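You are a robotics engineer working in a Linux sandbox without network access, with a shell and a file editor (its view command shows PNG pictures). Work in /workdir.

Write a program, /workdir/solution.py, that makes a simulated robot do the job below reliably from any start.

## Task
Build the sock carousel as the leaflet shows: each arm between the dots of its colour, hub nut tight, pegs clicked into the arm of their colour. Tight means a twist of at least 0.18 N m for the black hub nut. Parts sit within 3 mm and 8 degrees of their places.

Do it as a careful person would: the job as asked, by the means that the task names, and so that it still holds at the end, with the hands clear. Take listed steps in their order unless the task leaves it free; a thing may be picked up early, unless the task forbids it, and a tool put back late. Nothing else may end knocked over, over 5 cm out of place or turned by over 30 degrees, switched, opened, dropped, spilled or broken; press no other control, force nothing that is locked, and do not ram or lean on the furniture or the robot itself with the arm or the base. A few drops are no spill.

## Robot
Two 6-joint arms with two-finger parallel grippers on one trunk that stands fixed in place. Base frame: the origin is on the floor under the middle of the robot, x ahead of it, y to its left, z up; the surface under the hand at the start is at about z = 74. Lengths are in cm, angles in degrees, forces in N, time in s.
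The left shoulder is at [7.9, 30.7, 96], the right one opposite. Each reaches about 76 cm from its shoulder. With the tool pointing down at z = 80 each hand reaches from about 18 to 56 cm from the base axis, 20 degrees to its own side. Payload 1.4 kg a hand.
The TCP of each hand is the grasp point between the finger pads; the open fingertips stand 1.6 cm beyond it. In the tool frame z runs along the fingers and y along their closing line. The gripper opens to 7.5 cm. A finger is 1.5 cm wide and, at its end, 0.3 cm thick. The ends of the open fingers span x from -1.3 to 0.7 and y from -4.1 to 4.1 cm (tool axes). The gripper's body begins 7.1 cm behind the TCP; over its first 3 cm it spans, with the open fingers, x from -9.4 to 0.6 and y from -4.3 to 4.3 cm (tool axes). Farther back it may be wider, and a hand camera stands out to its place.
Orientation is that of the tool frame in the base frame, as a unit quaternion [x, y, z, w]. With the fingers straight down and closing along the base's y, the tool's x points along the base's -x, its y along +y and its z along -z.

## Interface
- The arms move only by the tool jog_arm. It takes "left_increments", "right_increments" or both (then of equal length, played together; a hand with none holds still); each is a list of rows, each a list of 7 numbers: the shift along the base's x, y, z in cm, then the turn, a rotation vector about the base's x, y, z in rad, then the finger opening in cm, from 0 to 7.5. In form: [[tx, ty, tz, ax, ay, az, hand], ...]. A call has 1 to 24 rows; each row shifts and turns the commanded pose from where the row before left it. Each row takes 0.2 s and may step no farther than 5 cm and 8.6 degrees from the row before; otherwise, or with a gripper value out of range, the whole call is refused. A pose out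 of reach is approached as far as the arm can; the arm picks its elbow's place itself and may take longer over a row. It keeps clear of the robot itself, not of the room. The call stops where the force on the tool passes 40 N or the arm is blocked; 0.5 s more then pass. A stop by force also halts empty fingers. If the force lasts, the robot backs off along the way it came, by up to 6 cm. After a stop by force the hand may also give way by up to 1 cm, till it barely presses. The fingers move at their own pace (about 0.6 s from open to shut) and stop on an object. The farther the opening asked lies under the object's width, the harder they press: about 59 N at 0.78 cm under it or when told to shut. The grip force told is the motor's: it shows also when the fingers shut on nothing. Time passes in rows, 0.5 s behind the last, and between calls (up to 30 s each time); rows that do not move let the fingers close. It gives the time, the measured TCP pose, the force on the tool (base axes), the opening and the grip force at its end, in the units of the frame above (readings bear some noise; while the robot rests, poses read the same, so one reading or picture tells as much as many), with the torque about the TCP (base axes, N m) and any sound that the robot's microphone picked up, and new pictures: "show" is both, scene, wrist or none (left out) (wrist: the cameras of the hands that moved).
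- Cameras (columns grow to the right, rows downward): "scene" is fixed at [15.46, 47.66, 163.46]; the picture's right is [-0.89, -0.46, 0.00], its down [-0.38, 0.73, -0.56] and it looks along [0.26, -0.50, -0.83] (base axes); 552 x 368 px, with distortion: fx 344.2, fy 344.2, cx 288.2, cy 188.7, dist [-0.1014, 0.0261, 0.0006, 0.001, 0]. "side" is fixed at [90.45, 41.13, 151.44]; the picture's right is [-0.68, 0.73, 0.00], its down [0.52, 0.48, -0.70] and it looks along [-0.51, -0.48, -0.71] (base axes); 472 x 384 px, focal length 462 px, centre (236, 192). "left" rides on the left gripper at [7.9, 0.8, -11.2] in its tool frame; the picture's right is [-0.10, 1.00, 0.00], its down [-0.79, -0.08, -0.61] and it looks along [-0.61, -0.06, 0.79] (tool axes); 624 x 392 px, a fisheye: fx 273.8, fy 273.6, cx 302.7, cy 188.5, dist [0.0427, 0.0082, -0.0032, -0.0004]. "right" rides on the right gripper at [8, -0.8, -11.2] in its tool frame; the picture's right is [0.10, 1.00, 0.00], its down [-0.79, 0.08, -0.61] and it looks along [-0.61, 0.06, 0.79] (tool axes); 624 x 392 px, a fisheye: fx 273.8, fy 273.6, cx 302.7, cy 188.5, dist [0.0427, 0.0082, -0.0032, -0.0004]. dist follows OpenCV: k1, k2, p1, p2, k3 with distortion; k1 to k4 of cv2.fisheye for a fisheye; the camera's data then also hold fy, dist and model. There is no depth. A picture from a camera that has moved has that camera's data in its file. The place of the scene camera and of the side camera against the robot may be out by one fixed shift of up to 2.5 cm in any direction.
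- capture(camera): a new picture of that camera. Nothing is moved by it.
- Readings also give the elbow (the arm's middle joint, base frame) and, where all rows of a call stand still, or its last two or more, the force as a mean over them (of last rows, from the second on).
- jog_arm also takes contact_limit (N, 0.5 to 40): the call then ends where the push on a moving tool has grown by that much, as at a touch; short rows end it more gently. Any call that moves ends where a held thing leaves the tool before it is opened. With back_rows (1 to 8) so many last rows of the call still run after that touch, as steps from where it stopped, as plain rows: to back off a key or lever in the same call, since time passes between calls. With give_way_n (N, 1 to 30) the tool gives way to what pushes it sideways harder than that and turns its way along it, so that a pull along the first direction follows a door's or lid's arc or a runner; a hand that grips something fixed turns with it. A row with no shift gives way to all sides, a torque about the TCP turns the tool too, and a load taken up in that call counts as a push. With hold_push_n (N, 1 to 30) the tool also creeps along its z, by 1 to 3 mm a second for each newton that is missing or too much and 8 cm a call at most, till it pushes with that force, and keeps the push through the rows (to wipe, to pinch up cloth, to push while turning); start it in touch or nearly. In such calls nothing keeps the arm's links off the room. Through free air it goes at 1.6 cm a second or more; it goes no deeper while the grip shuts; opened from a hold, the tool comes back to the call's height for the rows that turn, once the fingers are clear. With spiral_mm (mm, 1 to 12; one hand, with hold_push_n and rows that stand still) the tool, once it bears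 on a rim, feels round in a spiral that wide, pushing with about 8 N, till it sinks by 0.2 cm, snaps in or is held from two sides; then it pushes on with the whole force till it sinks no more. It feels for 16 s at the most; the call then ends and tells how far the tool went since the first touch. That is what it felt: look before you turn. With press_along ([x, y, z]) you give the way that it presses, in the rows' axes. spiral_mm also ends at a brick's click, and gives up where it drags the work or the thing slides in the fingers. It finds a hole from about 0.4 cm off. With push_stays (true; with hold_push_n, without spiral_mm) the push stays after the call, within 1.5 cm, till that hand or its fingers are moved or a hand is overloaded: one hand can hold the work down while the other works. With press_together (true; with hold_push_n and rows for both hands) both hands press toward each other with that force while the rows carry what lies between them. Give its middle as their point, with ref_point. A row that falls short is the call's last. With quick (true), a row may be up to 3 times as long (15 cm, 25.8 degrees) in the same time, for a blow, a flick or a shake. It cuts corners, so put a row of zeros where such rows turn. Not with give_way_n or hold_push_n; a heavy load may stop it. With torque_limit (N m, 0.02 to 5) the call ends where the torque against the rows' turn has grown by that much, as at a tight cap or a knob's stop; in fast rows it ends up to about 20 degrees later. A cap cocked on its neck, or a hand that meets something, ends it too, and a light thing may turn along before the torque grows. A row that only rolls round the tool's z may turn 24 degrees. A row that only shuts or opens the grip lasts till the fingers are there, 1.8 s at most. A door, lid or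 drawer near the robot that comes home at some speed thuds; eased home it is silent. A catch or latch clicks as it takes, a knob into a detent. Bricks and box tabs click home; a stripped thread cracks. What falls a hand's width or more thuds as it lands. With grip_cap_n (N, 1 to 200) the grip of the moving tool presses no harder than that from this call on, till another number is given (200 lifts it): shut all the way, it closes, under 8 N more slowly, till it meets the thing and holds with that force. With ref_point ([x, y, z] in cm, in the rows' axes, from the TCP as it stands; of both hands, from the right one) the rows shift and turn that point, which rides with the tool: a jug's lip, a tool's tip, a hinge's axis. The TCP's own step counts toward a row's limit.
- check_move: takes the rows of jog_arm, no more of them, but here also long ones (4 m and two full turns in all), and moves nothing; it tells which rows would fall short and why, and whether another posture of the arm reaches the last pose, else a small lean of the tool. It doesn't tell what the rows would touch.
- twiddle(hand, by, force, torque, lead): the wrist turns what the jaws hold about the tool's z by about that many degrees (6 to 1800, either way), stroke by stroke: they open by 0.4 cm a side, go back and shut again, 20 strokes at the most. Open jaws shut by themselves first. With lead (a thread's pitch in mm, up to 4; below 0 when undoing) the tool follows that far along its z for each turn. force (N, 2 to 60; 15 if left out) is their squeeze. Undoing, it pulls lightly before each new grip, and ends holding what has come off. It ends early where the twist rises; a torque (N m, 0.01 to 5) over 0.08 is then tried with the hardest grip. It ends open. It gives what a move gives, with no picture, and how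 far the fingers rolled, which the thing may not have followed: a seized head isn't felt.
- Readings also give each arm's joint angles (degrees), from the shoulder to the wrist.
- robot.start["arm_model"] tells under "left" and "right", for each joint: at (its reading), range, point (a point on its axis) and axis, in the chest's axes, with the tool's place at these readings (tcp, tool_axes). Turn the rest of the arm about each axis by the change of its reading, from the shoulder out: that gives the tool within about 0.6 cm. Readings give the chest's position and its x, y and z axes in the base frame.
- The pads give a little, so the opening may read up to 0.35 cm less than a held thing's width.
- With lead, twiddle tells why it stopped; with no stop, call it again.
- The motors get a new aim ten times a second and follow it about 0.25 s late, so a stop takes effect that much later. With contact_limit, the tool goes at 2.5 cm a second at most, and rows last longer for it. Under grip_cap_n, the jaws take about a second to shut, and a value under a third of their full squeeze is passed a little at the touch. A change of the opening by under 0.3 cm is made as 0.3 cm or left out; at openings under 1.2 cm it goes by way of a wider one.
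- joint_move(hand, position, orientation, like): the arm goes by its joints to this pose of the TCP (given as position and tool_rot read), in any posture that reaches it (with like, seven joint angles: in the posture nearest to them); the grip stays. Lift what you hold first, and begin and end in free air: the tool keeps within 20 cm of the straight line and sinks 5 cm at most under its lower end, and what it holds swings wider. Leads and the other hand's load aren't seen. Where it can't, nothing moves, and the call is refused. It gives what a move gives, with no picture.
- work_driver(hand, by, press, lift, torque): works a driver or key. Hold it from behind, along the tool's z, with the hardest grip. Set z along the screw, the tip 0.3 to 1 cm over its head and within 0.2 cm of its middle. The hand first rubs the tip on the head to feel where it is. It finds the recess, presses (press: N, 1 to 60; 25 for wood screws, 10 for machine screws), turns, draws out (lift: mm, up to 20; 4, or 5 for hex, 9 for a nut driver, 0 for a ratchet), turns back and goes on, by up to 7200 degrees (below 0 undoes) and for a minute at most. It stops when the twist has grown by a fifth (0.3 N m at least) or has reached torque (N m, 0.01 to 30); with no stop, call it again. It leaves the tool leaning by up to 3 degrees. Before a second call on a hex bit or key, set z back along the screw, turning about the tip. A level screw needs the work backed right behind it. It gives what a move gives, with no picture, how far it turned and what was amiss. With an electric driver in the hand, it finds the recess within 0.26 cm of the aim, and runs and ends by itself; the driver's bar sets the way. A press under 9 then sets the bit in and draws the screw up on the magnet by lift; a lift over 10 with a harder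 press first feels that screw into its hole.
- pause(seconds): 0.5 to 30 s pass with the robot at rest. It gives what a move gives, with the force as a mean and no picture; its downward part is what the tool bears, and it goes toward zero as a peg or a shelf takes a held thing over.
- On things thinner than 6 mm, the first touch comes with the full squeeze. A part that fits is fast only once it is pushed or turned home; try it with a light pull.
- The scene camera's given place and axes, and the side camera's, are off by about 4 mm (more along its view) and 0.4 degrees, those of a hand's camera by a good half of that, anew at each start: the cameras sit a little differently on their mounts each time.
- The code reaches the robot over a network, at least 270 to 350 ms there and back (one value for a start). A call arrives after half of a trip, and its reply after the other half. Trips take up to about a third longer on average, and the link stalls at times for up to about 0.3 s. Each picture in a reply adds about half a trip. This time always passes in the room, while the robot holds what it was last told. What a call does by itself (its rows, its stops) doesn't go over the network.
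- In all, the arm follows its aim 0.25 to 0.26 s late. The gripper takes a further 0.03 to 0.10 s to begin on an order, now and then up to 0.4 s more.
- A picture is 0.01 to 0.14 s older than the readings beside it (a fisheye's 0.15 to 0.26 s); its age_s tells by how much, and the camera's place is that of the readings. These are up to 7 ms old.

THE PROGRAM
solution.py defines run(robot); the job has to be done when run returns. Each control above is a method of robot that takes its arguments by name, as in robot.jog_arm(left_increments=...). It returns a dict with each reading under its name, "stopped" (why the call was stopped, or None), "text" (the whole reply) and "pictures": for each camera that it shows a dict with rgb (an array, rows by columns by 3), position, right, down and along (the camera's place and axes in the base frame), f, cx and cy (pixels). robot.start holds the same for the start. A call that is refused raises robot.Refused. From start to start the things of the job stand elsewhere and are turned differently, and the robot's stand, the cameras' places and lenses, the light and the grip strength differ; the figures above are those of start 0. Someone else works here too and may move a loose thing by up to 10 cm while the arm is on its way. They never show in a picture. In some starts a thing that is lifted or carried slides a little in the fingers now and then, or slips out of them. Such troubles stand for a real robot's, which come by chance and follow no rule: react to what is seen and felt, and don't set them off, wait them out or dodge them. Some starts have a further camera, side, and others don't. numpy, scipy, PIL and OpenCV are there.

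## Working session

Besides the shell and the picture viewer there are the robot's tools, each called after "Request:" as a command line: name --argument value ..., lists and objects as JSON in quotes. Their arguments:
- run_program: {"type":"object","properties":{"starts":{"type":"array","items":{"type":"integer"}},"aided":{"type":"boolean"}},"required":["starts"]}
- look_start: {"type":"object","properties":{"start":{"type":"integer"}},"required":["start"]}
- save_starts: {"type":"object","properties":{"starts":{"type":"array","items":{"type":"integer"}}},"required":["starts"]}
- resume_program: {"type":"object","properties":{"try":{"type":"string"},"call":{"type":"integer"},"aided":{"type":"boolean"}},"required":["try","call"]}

Start 0 reads:
time: 0.0
left_position: [29.49, 39.99, 95.94]
left_tool_rot: [-0.008, 1.0, 0.002, -0.019]
left_ft_force: [-0.3, 0.5, 0.1]
left_ft_torque: [0.04, 0.02, 0.02]
left_grip_width: 7.49
left_grip_force: 0.0
left_joint angles: [-19.4, 7.4, 0.0, 101.8, 72.9, 90.9, -18.5]
left_elbow: [11.1, 31.82, 122.18]
right_position: [25.35, -59.02, 96.3]
right_tool_rot: [0.007, 1.0, -0.013, 0.001]
right_ft_force: [-0.1, 0.3, 0.4]
right_ft_torque: [-0.03, 0.03, 0.0]
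right_grip_width: 7.49
right_grip_force: 0.1
right_joint angles: [-50.4, 21.8, 0.0, 82.3, 74.7, 90.8, -49.6]
right_elbow: [13.51, -39.09, 120.5]
chest position: [-0.01, -0.01, 96.01]
chest axes: [[1.0, -0.0002, 0.0], [0.0002, 1.0, 0.0], [0.0, 0.0, 1.0]]
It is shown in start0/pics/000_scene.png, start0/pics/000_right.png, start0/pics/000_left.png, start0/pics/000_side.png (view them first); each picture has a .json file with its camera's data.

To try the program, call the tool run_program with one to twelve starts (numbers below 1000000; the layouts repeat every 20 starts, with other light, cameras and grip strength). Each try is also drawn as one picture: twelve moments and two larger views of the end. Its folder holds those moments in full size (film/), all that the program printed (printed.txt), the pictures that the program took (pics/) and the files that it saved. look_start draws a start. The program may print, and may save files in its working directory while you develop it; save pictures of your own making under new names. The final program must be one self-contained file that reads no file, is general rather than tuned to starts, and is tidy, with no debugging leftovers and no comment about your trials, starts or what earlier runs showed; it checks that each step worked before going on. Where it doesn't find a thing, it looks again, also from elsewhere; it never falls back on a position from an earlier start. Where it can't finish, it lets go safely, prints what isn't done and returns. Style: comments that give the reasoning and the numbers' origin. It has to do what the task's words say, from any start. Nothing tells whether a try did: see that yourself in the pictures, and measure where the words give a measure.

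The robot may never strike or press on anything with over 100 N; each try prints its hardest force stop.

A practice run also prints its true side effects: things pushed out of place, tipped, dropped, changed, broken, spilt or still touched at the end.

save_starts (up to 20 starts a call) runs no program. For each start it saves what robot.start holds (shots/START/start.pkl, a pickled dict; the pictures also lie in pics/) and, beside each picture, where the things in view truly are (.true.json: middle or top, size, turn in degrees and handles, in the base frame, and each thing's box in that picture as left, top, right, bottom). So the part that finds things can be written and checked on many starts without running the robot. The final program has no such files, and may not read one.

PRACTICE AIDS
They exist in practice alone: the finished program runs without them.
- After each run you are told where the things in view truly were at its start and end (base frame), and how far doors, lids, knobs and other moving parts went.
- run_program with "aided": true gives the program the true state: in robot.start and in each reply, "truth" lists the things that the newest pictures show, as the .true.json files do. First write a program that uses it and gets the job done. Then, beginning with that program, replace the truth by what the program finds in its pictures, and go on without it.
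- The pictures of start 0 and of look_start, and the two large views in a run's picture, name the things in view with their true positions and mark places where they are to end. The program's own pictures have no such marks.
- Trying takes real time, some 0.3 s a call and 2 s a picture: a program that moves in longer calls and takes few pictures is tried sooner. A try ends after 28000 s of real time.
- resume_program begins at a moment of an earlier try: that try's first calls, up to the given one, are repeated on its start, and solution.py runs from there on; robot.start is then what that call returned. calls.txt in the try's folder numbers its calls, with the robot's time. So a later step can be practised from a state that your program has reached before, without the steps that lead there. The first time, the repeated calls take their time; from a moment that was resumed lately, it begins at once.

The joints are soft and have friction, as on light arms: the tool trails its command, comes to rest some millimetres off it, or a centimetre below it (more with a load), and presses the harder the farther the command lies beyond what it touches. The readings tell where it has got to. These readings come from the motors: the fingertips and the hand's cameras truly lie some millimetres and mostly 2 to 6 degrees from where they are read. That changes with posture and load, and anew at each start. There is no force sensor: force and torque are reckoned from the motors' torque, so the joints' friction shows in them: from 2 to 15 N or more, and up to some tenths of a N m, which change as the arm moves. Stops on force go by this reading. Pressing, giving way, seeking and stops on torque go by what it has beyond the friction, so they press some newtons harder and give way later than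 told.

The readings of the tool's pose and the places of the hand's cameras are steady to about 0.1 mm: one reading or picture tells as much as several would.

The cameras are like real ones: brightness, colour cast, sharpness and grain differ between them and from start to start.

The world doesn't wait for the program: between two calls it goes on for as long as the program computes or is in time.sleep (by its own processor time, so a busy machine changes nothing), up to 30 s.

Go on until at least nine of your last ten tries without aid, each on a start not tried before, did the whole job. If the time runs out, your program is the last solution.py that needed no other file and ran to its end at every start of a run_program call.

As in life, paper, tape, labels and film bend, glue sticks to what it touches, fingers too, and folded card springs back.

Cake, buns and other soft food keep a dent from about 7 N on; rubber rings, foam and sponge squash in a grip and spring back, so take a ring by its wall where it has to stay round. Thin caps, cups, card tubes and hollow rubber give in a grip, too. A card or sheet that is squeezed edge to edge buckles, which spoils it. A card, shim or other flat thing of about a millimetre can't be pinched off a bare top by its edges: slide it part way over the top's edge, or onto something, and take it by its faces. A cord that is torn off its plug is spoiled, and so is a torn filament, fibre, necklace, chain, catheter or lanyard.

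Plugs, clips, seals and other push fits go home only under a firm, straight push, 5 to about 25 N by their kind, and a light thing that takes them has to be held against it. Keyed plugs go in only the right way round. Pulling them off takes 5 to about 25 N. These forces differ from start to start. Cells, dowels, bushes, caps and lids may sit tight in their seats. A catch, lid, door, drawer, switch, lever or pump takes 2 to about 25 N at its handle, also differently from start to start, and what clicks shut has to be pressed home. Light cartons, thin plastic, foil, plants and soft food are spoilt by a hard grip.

```bash
cd /workdir; ls -laR . | head -50; for f in start0/pics/*.json; do echo $f; cat $f; echo; done; nproc; free -g; python3 -c "import cv2, scipy, numpy; print(cv2.__version__, scipy.__version__, numpy.__version__)"; pip list 2>/dev/null
```

```text
.:
total 16
drwxr-xr-x  4 agent agent 4096 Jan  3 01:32 .
drwxr-xr-x 22 root  root  4096 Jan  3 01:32 ..
drwxr-xr-x  2 agent agent 4096 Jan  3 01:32 pics
drwxr-xr-x  3 agent agent 4096 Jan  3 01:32 start0

./pics:
total 8
drwxr-xr-x 2 agent agent 4096 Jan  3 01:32 .
drwxr-xr-x 4 agent agent 4096 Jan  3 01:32 ..

./start0:
total 12
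drwxr-xr-x 3 agent agent 4096 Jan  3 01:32 .
drwxr-xr-x 4 agent agent 4096 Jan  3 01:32 ..
drwxr-xr-x 2 agent agent 4096 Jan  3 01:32 pics

./start0/pics:
total 1356
drwxr-xr-x 2 agent agent   4096 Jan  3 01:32 .
drwxr-xr-x 3 agent agent   4096 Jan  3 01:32 ..
-rw-r--r-- 1 agent agent    275 Jan  1  1970 000_left.json
-rw-r--r-- 1 agent agent 348323 Jan  1  1970 000_left.png
-rw-r--r-- 1 agent agent    271 Jan  1  1970 000_right.json
-rw-r--r-- 1 agent agent 341998 Jan  1  1970 000_right.png
-rw-r--r-- 1 agent agent    272 Jan  1  1970 000_scene.json
-rw-r--r-- 1 agent agent 332008 Jan  1  1970 000_scene.png
-rw-r--r-- 1 agent agent    195 Jan  1  1970 000_side.json
-rw-r--r-- 1 agent agent 328514 Jan  1  1970 000_side.png
start0/pics/000_left.json
{"position": [21.91, 40.79, 107.55], "right": [0.0809, 0.9967, -0.0021], "down": [0.8116, -0.0646, 0.5806], "along": [0.5786, -0.0487, -0.8142], "f": 273.8, "cx": 302.7, "cy": 188.5, "fy": 273.6, "dist": [0.0427, 0.0082, -0.0032, -0.0004], "model": "fisheye", "age_s": 0.195}
start0/pics/000_right.json
{"position": [17.38, -59.33, 107.46], "right": [-0.0854, 0.996, -0.027], "down": [0.7867, 0.084, 0.6116], "along": [0.6114, 0.031, -0.7907], "f": 273.8, "cx": 302.7, "cy": 188.5, "fy": 273.6, "dist": [0.0427, 0.0082, -0.0032, -0.0004], "model": "fisheye", "age_s": 0.204}
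start0/pics/000_scene.json
{"position": [15.46, 47.66, 163.46], "right": [-0.888, -0.4599, 0.0], "down": [-0.3797, 0.7331, -0.5643], "along": [0.2595, -0.501, -0.8256], "f": 344.2, "cx": 288.2, "cy": 188.7, "fy": 344.2, "dist": [-0.1014, 0.0261, 0.0006, 0.001, 0], "model": "radial", "age_s": 0.045}
start0/pics/000_side.json
{"position": [90.45, 41.13, 151.44], "right": [-0.6802, 0.733, 0.0], "down": [0.5218, 0.4842, -0.7024], "along": [-0.5148, -0.4778, -0.7118], "f": 462.0, "cx": 236.0, "cy": 192.0, "age_s": 0.096}
2
               total        used        free      shared  buff/cache   available
Mem:               3           0           3           0           0           3
Swap:              0           0           0
4.12.0 1.16.1 2.3.5
```

View /workdir/start0/pics/000_scene.png

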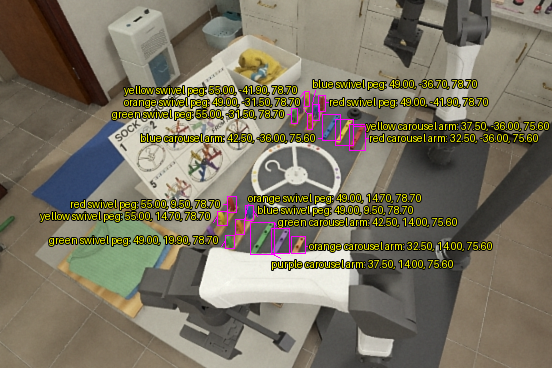

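View /workdir/start0/pics/000_right.png

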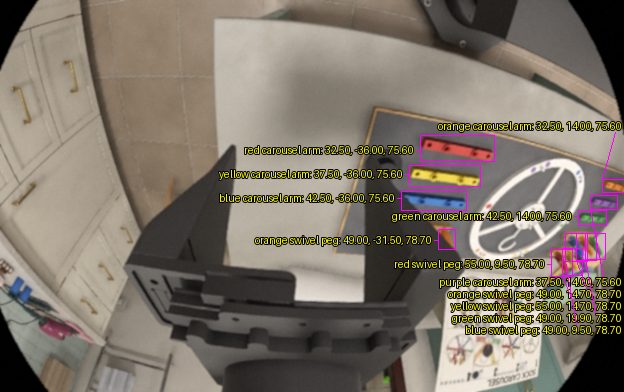

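View /workdir/start0/pics/000_left.png

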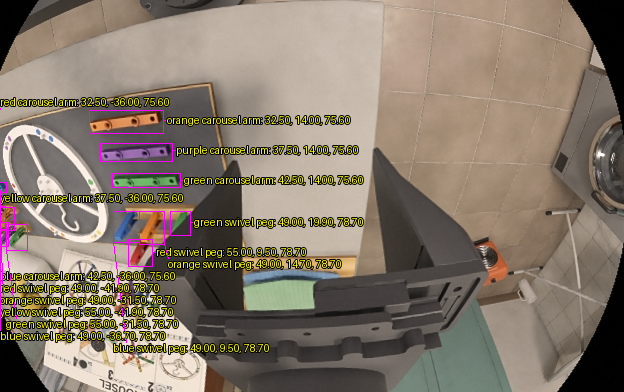

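View /workdir/start0/pics/000_side.png

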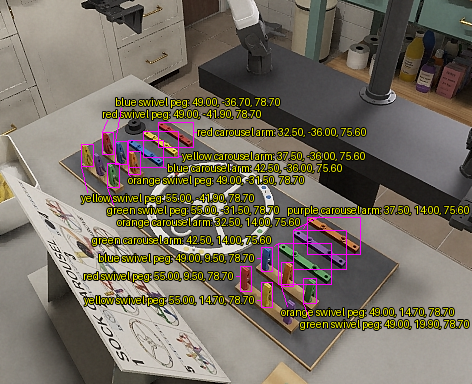

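Request:
save_starts --starts '[0,1,2,3,4,5,6,7,8,9,10,11,12,13,14,15,16,17,18,19]'

```text
shots/0: start.pkl, pics/000_scene.true.json, pics/000_right.true.json, pics/000_left.true.json, pics/000_side.true.json
shots/1: start.pkl, pics/000_scene.true.json, pics/000_right.true.json, pics/000_left.true.json, pics/000_side.true.json
shots/2: start.pkl, pics/000_scene.true.json, pics/000_right.true.json, pics/000_left.true.json, pics/000_side.true.json
shots/3: start.pkl, pics/000_scene.true.json, pics/000_right.true.json, pics/000_left.true.json, pics/000_side.true.json
shots/4: start.pkl, pics/000_scene.true.json, pics/000_right.true.json, pics/000_left.true.json, pics/000_side.true.json
shots/5: start.pkl, pics/000_scene.true.json, pics/000_right.true.json, pics/000_left.true.json, pics/000_side.true.json
shots/6: start.pkl, pics/000_scene.true.json, pics/000_right.true.json, pics/000_left.true.json, pics/000_side.true.json
shots/7: start.pkl, pics/000_scene.true.json, pics/000_right.true.json, pics/000_left.true.json, pics/000_side.true.json
shots/8: start.pkl, pics/000_scene.true.json, pics/000_right.true.json, pics/000_left.true.json, pics/000_side.true.json
shots/9: start.pkl, pics/000_scene.true.json, pics/000_right.true.json, pics/000_left.true.json, pics/000_side.true.json
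shots/10: start.pkl, pics/000_scene.true.json, pics/000_right.true.json, pics/000_left.true.json, pics/000_side.true.json
shots/11: start.pkl, pics/000_scene.true.json, pics/000_right.true.json, pics/000_left.true.json, pics/000_side.true.json
shots/12: start.pkl, pics/000_scene.true.json, pics/000_right.true.json, pics/000_left.true.json, pics/000_side.true.json
shots/13: start.pkl, pics/000_scene.true.json, pics/000_right.true.json, pics/000_left.true.json, pics/000_side.true.json
shots/14: start.pkl, pics/000_scene.true.json, pics/000_right.true.json, pics/000_left.true.json, pics/000_side.true.json
shots/15: start.pkl, pics/000_scene.true.json, pics/000_right.true.json, pics/000_left.true.json, pics/000_side.true.json
shots/16: start.pkl, pics/000_scene.true.json, pics/000_right.true.json, pics/000_left.true.json, pics/000_side.true.json
shots/17: start.pkl, pics/000_scene.true.json, pics/000_right.true.json, pics/000_left.true.json, pics/000_side.true.json
shots/18: start.pkl, pics/000_scene.true.json, pics/000_right.true.json, pics/000_left.true.json, pics/000_side.true.json
shots/19: start.pkl, pics/000_scene.true.json, pics/000_right.true.json, pics/000_left.true.json, pics/000_side.true.json
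```

```bash
cd /workdir; ls shots/0 shots/0/pics; cat shots/0/pics/000_scene.true.json; echo; python3 -c "
import pickle
d=pickle.load(open('shots/0/start.pkl','rb'))
for k,v in d.items():
    if k=='pictures':
        for c,p in v.items(): print(c,{a:(b.shape if hasattr(b,'shape') else b) for a,b in p.items()})
    else: print(k,v)
"
```

```text
shots/0:
pics
start.pkl

shots/0/pics:
000_left.json
000_left.png
000_left.true.json
000_right.json
000_right.png
000_right.true.json
000_scene.json
000_scene.png
000_scene.true.json
000_side.json
000_side.png
000_side.true.json
{"time_s": 0.0, "things": [{"name": "red carousel arm", "centre": [32.5, -36.0, 75.6], "size": [12.2, 1.4, 1.5], "yaw": -90.0, "tilt": 0, "foot_top_z": [74.9, 76.4], "box": [349, 124, 365, 150]}, {"name": "orange carousel arm", "centre": [32.5, 14.0, 75.6], "size": [12.2, 1.4, 1.5], "yaw": -90.0, "tilt": 0, "foot_top_z": [74.9, 76.4], "box": [291, 236, 305, 253]}, {"name": "yellow carousel arm", "centre": [37.5, -36.0, 75.6], "size": [12.2, 1.4, 1.5], "yaw": -90.0, "tilt": 0, "foot_top_z": [74.9, 76.4], "box": [335, 119, 353, 145]}, {"name": "green carousel arm", "centre": [42.5, 14.0, 75.6], "size": [12.2, 1.4, 1.5], "yaw": -90.0, "tilt": 0, "foot_top_z": [74.9, 76.4], "box": [250, 222, 274, 254]}, {"name": "blue carousel arm", "centre": [42.5, -36.0, 75.6], "size": [12.2, 1.4, 1.5], "yaw": -90.0, "tilt": 0, "foot_top_z": [74.9, 76.4], "box": [322, 114, 340, 140]}, {"name": "purple carousel arm", "centre": [37.5, 14.0, 75.6], "size": [12.2, 1.4, 1.5], "yaw": -90.0, "tilt": 0, "foot_top_z": [74.9, 76.4], "box": [271, 228, 289, 253]}, {"name": "red swivel peg", "centre": [55.0, 9.5, 78.7], "size": [2.0, 1.3, 7.2], "yaw": 0.0, "tilt": 0, "foot_top_z": [75.1, 82.3], "box": [227, 196, 236, 212]}, {"name":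 "red swivel peg", "centre": [49.0, -41.9, 78.7], "size": [2.0, 1.3, 7.2], "yaw": 0.0, "tilt": 0, "foot_top_z": [75.1, 82.3], "box": [318, 95, 325, 111]}, {"name": "orange swivel peg", "centre": [49.0, 14.7, 78.7], "size": [2.0, 1.3, 7.2], "yaw": 0.0, "tilt": 0, "foot_top_z": [75.1, 82.3], "box": [235, 219, 244, 234]}, {"name": "orange swivel peg", "centre": [49.0, -31.5, 78.7], "size": [2.0, 1.3, 7.2], "yaw": 0.0, "tilt": 0, "foot_top_z": [75.1, 82.3], "box": [307, 113, 312, 129]}, {"name": "yellow swivel peg", "centre": [55.0, -41.9, 78.7], "size": [2.0, 1.3, 7.2], "yaw": 0.0, "tilt": 0, "foot_top_z": [75.1, 82.3], "box": [304, 91, 309, 106]}, {"name": "yellow swivel peg", "centre": [55.0, 14.7, 78.7], "size": [2.0, 1.3, 7.2], "yaw": 0.0, "tilt": 0, "foot_top_z": [75.1, 82.3], "box": [217, 211, 227, 225]}, {"name": "green swivel peg", "centre": [55.0, -31.5, 78.7], "size": [2.0, 1.3, 7.2], "yaw": 0.0, "tilt": 0, "foot_top_z": [75.1, 82.3], "box": [291, 108, 297, 123]}, {"name": "green swivel peg", "centre": [49.0, 19.9, 78.7], "size": [2.0, 1.3, 7.2], "yaw": 0.0, "tilt": 0, "foot_top_z": [75.1, 82.3], "box": [225, 235, 234, 248]}, {"name": "blue swivel peg", "centre": [49.0, -36.7, 78.7], "size": [2.0, 1.3, 7.2], "yaw": 0.0, "tilt": 0, "foot_top_z": [75.1, 82.3], "box": [312, 104, 319, 120]}, {"name": "blue swivel peg", "centre": [49.0, 9.5, 78.7], "size": [2.0, 1.3, 7.2], "yaw": 0.0, "tilt": 0, "foot_top_z": [75.1, 82.3], "box": [245, 205, 253, 220]}]}
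stopped None
text time: 0.0
left_position: [29.49, 39.99, 95.94]
left_tool_rot: [-0.008, 1.0, 0.002, -0.019]
left_ft_force: [-0.3, 0.5, 0.1]
left_ft_torque: [0.04, 0.02, 0.02]
left_grip_width: 7.49
left_grip_force: 0.0
left_joint angles: [-19.4, 7.4, 0.0, 101.8, 72.9, 90.9, -18.5]
left_elbow: [11.1, 31.82, 122.18]
right_position: [25.35, -59.02, 96.3]
right_tool_rot: [0.007, 1.0, -0.013, 0.001]
right_ft_force: [-0.1, 0.3, 0.4]
right_ft_torque: [-0.03, 0.03, 0.0]
right_grip_width: 7.49
right_grip_force: 0.1
right_joint angles: [-50.4, 21.8, 0.0, 82.3, 74.7, 90.8, -49.6]
right_elbow: [13.51, -39.09, 120.5]
chest position: [-0.01, -0.01, 96.01]
chest axes: [[1.0, -0.0002, 0.0], [0.0002, 1.0, 0.0], [0.0, 0.0, 1.0]]
time 0.0
left_position [29.49, 39.99, 95.94]
left_tool_rot [-0.008, 1.0, 0.002, -0.019]
left_ft_force [-0.3, 0.5, 0.1]
left_ft_torque [0.04, 0.02, 0.02]
left_grip_width 7.49
left_grip_force 0.0
left_joint angles [-19.4, 7.4, 0.0, 101.8, 72.9, 90.9, -18.5]
left_elbow [11.1, 31.82, 122.18]
right_position [25.35, -59.02, 96.3]
right_tool_rot [0.007, 1.0, -0.013, 0.001]
right_ft_force [-0.1, 0.3, 0.4]
right_ft_torque [-0.03, 0.03, 0.0]
right_grip_width 7.49
right_grip_force 0.1
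right_joint angles [-50.4, 21.8, 0.0, 82.3, 74.7, 90.8, -49.6]
right_elbow [13.51, -39.09, 120.5]
chest position [-0.01, -0.01, 96.01]
chest axes [[1.0, -0.0002, 0.0], [0.0002, 1.0, 0.0], [0.0, 0.0, 1.0]]
scene {'position': (3,), 'right': (3,), 'down': (3,), 'along': (3,), 'f': 344.2, 'cx': 288.2, 'cy': 188.7, 'fy': 344.2, 'dist': (5,), 'model': 'radial', 'age_s': 0.045, 'rgb': (368, 552, 3)}
right {'position': (3,), 'right': (3,), 'down': (3,), 'along': (3,), 'f': 273.8, 'cx': 302.7, 'cy': 188.5, 'fy': 273.6, 'dist': (4,), 'model': 'fisheye', 'age_s': 0.204, 'rgb': (392, 624, 3)}
left {'position': (3,), 'right': (3,), 'down': (3,), 'along': (3,), 'f': 273.8, 'cx': 302.7, 'cy': 188.5, 'fy': 273.6, 'dist': (4,), 'model': 'fisheye', 'age_s': 0.195, 'rgb': (392, 624, 3)}
side {'position': (3,), 'right': (3,), 'down': (3,), 'along': (3,), 'f': 462.0, 'cx': 236.0, 'cy': 192.0, 'age_s': 0.096, 'rgb': (384, 472, 3)}
arm_model {'left': {'at': [-19.4, 7.4, 0.0, 101.78, 72.89, 90.86, -18.51], 'range': [[-148.0, 173.0], [-88.0, 118.0], [0.0, 0.0], [2.0, 175.0], [-88.0, 88.0], [2.0, 178.0], [-118.0, 118.0]], 'point': [[6.0, 30.0, -4.09], [7.89, 30.66, 0.0], [7.89, 30.66, 0.0], [11.1, 31.79, 26.18], [34.78, 40.13, 23.8], [38.25, 41.36, 16.26], [34.39, 40.05, 12.88]], 'axis': [[0.0, 0.0, -1.0], [-0.3321, 0.9432, 0.0], [0.0, 0.0, 0.0], [-0.3321, 0.9432, 0.0], [-0.3321, 0.9432, 0.0], [0.9426, 0.3319, -0.0362], [0.0392, -0.0022, 0.9992]], 'slides': [False, False, False, False, False, False, False], 'tcp': [29.48, 40.01, -0.04], 'tool_axes': [[-0.9991, -0.0153, 0.0391], [-0.0152, 0.9999, 0.0028], [-0.0392, 0.0022, -0.9992]]}, 'right': {'at': [-50.36, 21.83, 0.0, 82.26, 74.7, 90.85, -49.59], 'range': [[-148.0, 173.0], [-88.0, 118.0], [0.0, 0.0], [2.0, 175.0], [-88.0, 88.0], [2.0, 178.0], [-118.0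, 118.0]], 'point': [[6.0, -30.0, -4.09], [7.28, -31.54, 0.0], [7.28, -31.54, 0.0], [13.54, -39.1, 24.51], [29.63, -58.52, 24.36], [32.25, -61.69, 17.05], [29.73, -58.73, 13.43]], 'axis': [[0.0, 0.0, 1.0], [0.7701, 0.6379, 0.0], [0.0, 0.0, 0.0], [0.7701, 0.6379, 0.0], [0.7701, 0.6379, 0.0], [-0.6378, 0.7699, -0.021], [0.002, -0.0256, -0.9997]], 'slides': [False, False, False, False, False, False, False], 'tcp': [25.36, -59.01, 0.33], 'tool_axes': [[-0.9999, 0.0136, -0.0023], [0.0137, 0.9996, -0.0256], [0.002, -0.0256, -0.9997]]}}
```

```bash
cd /workdir; python3 -c "
from PIL import Image
for c in ['scene','side','left','right']:
    im=Image.open(f'shots/0/pics/000_{c}.png'); im.resize((im.width*3,im.height*3),Image.LANCZOS).save(f'/tmp/{c}.png')
"
```

```text
(no output)
```

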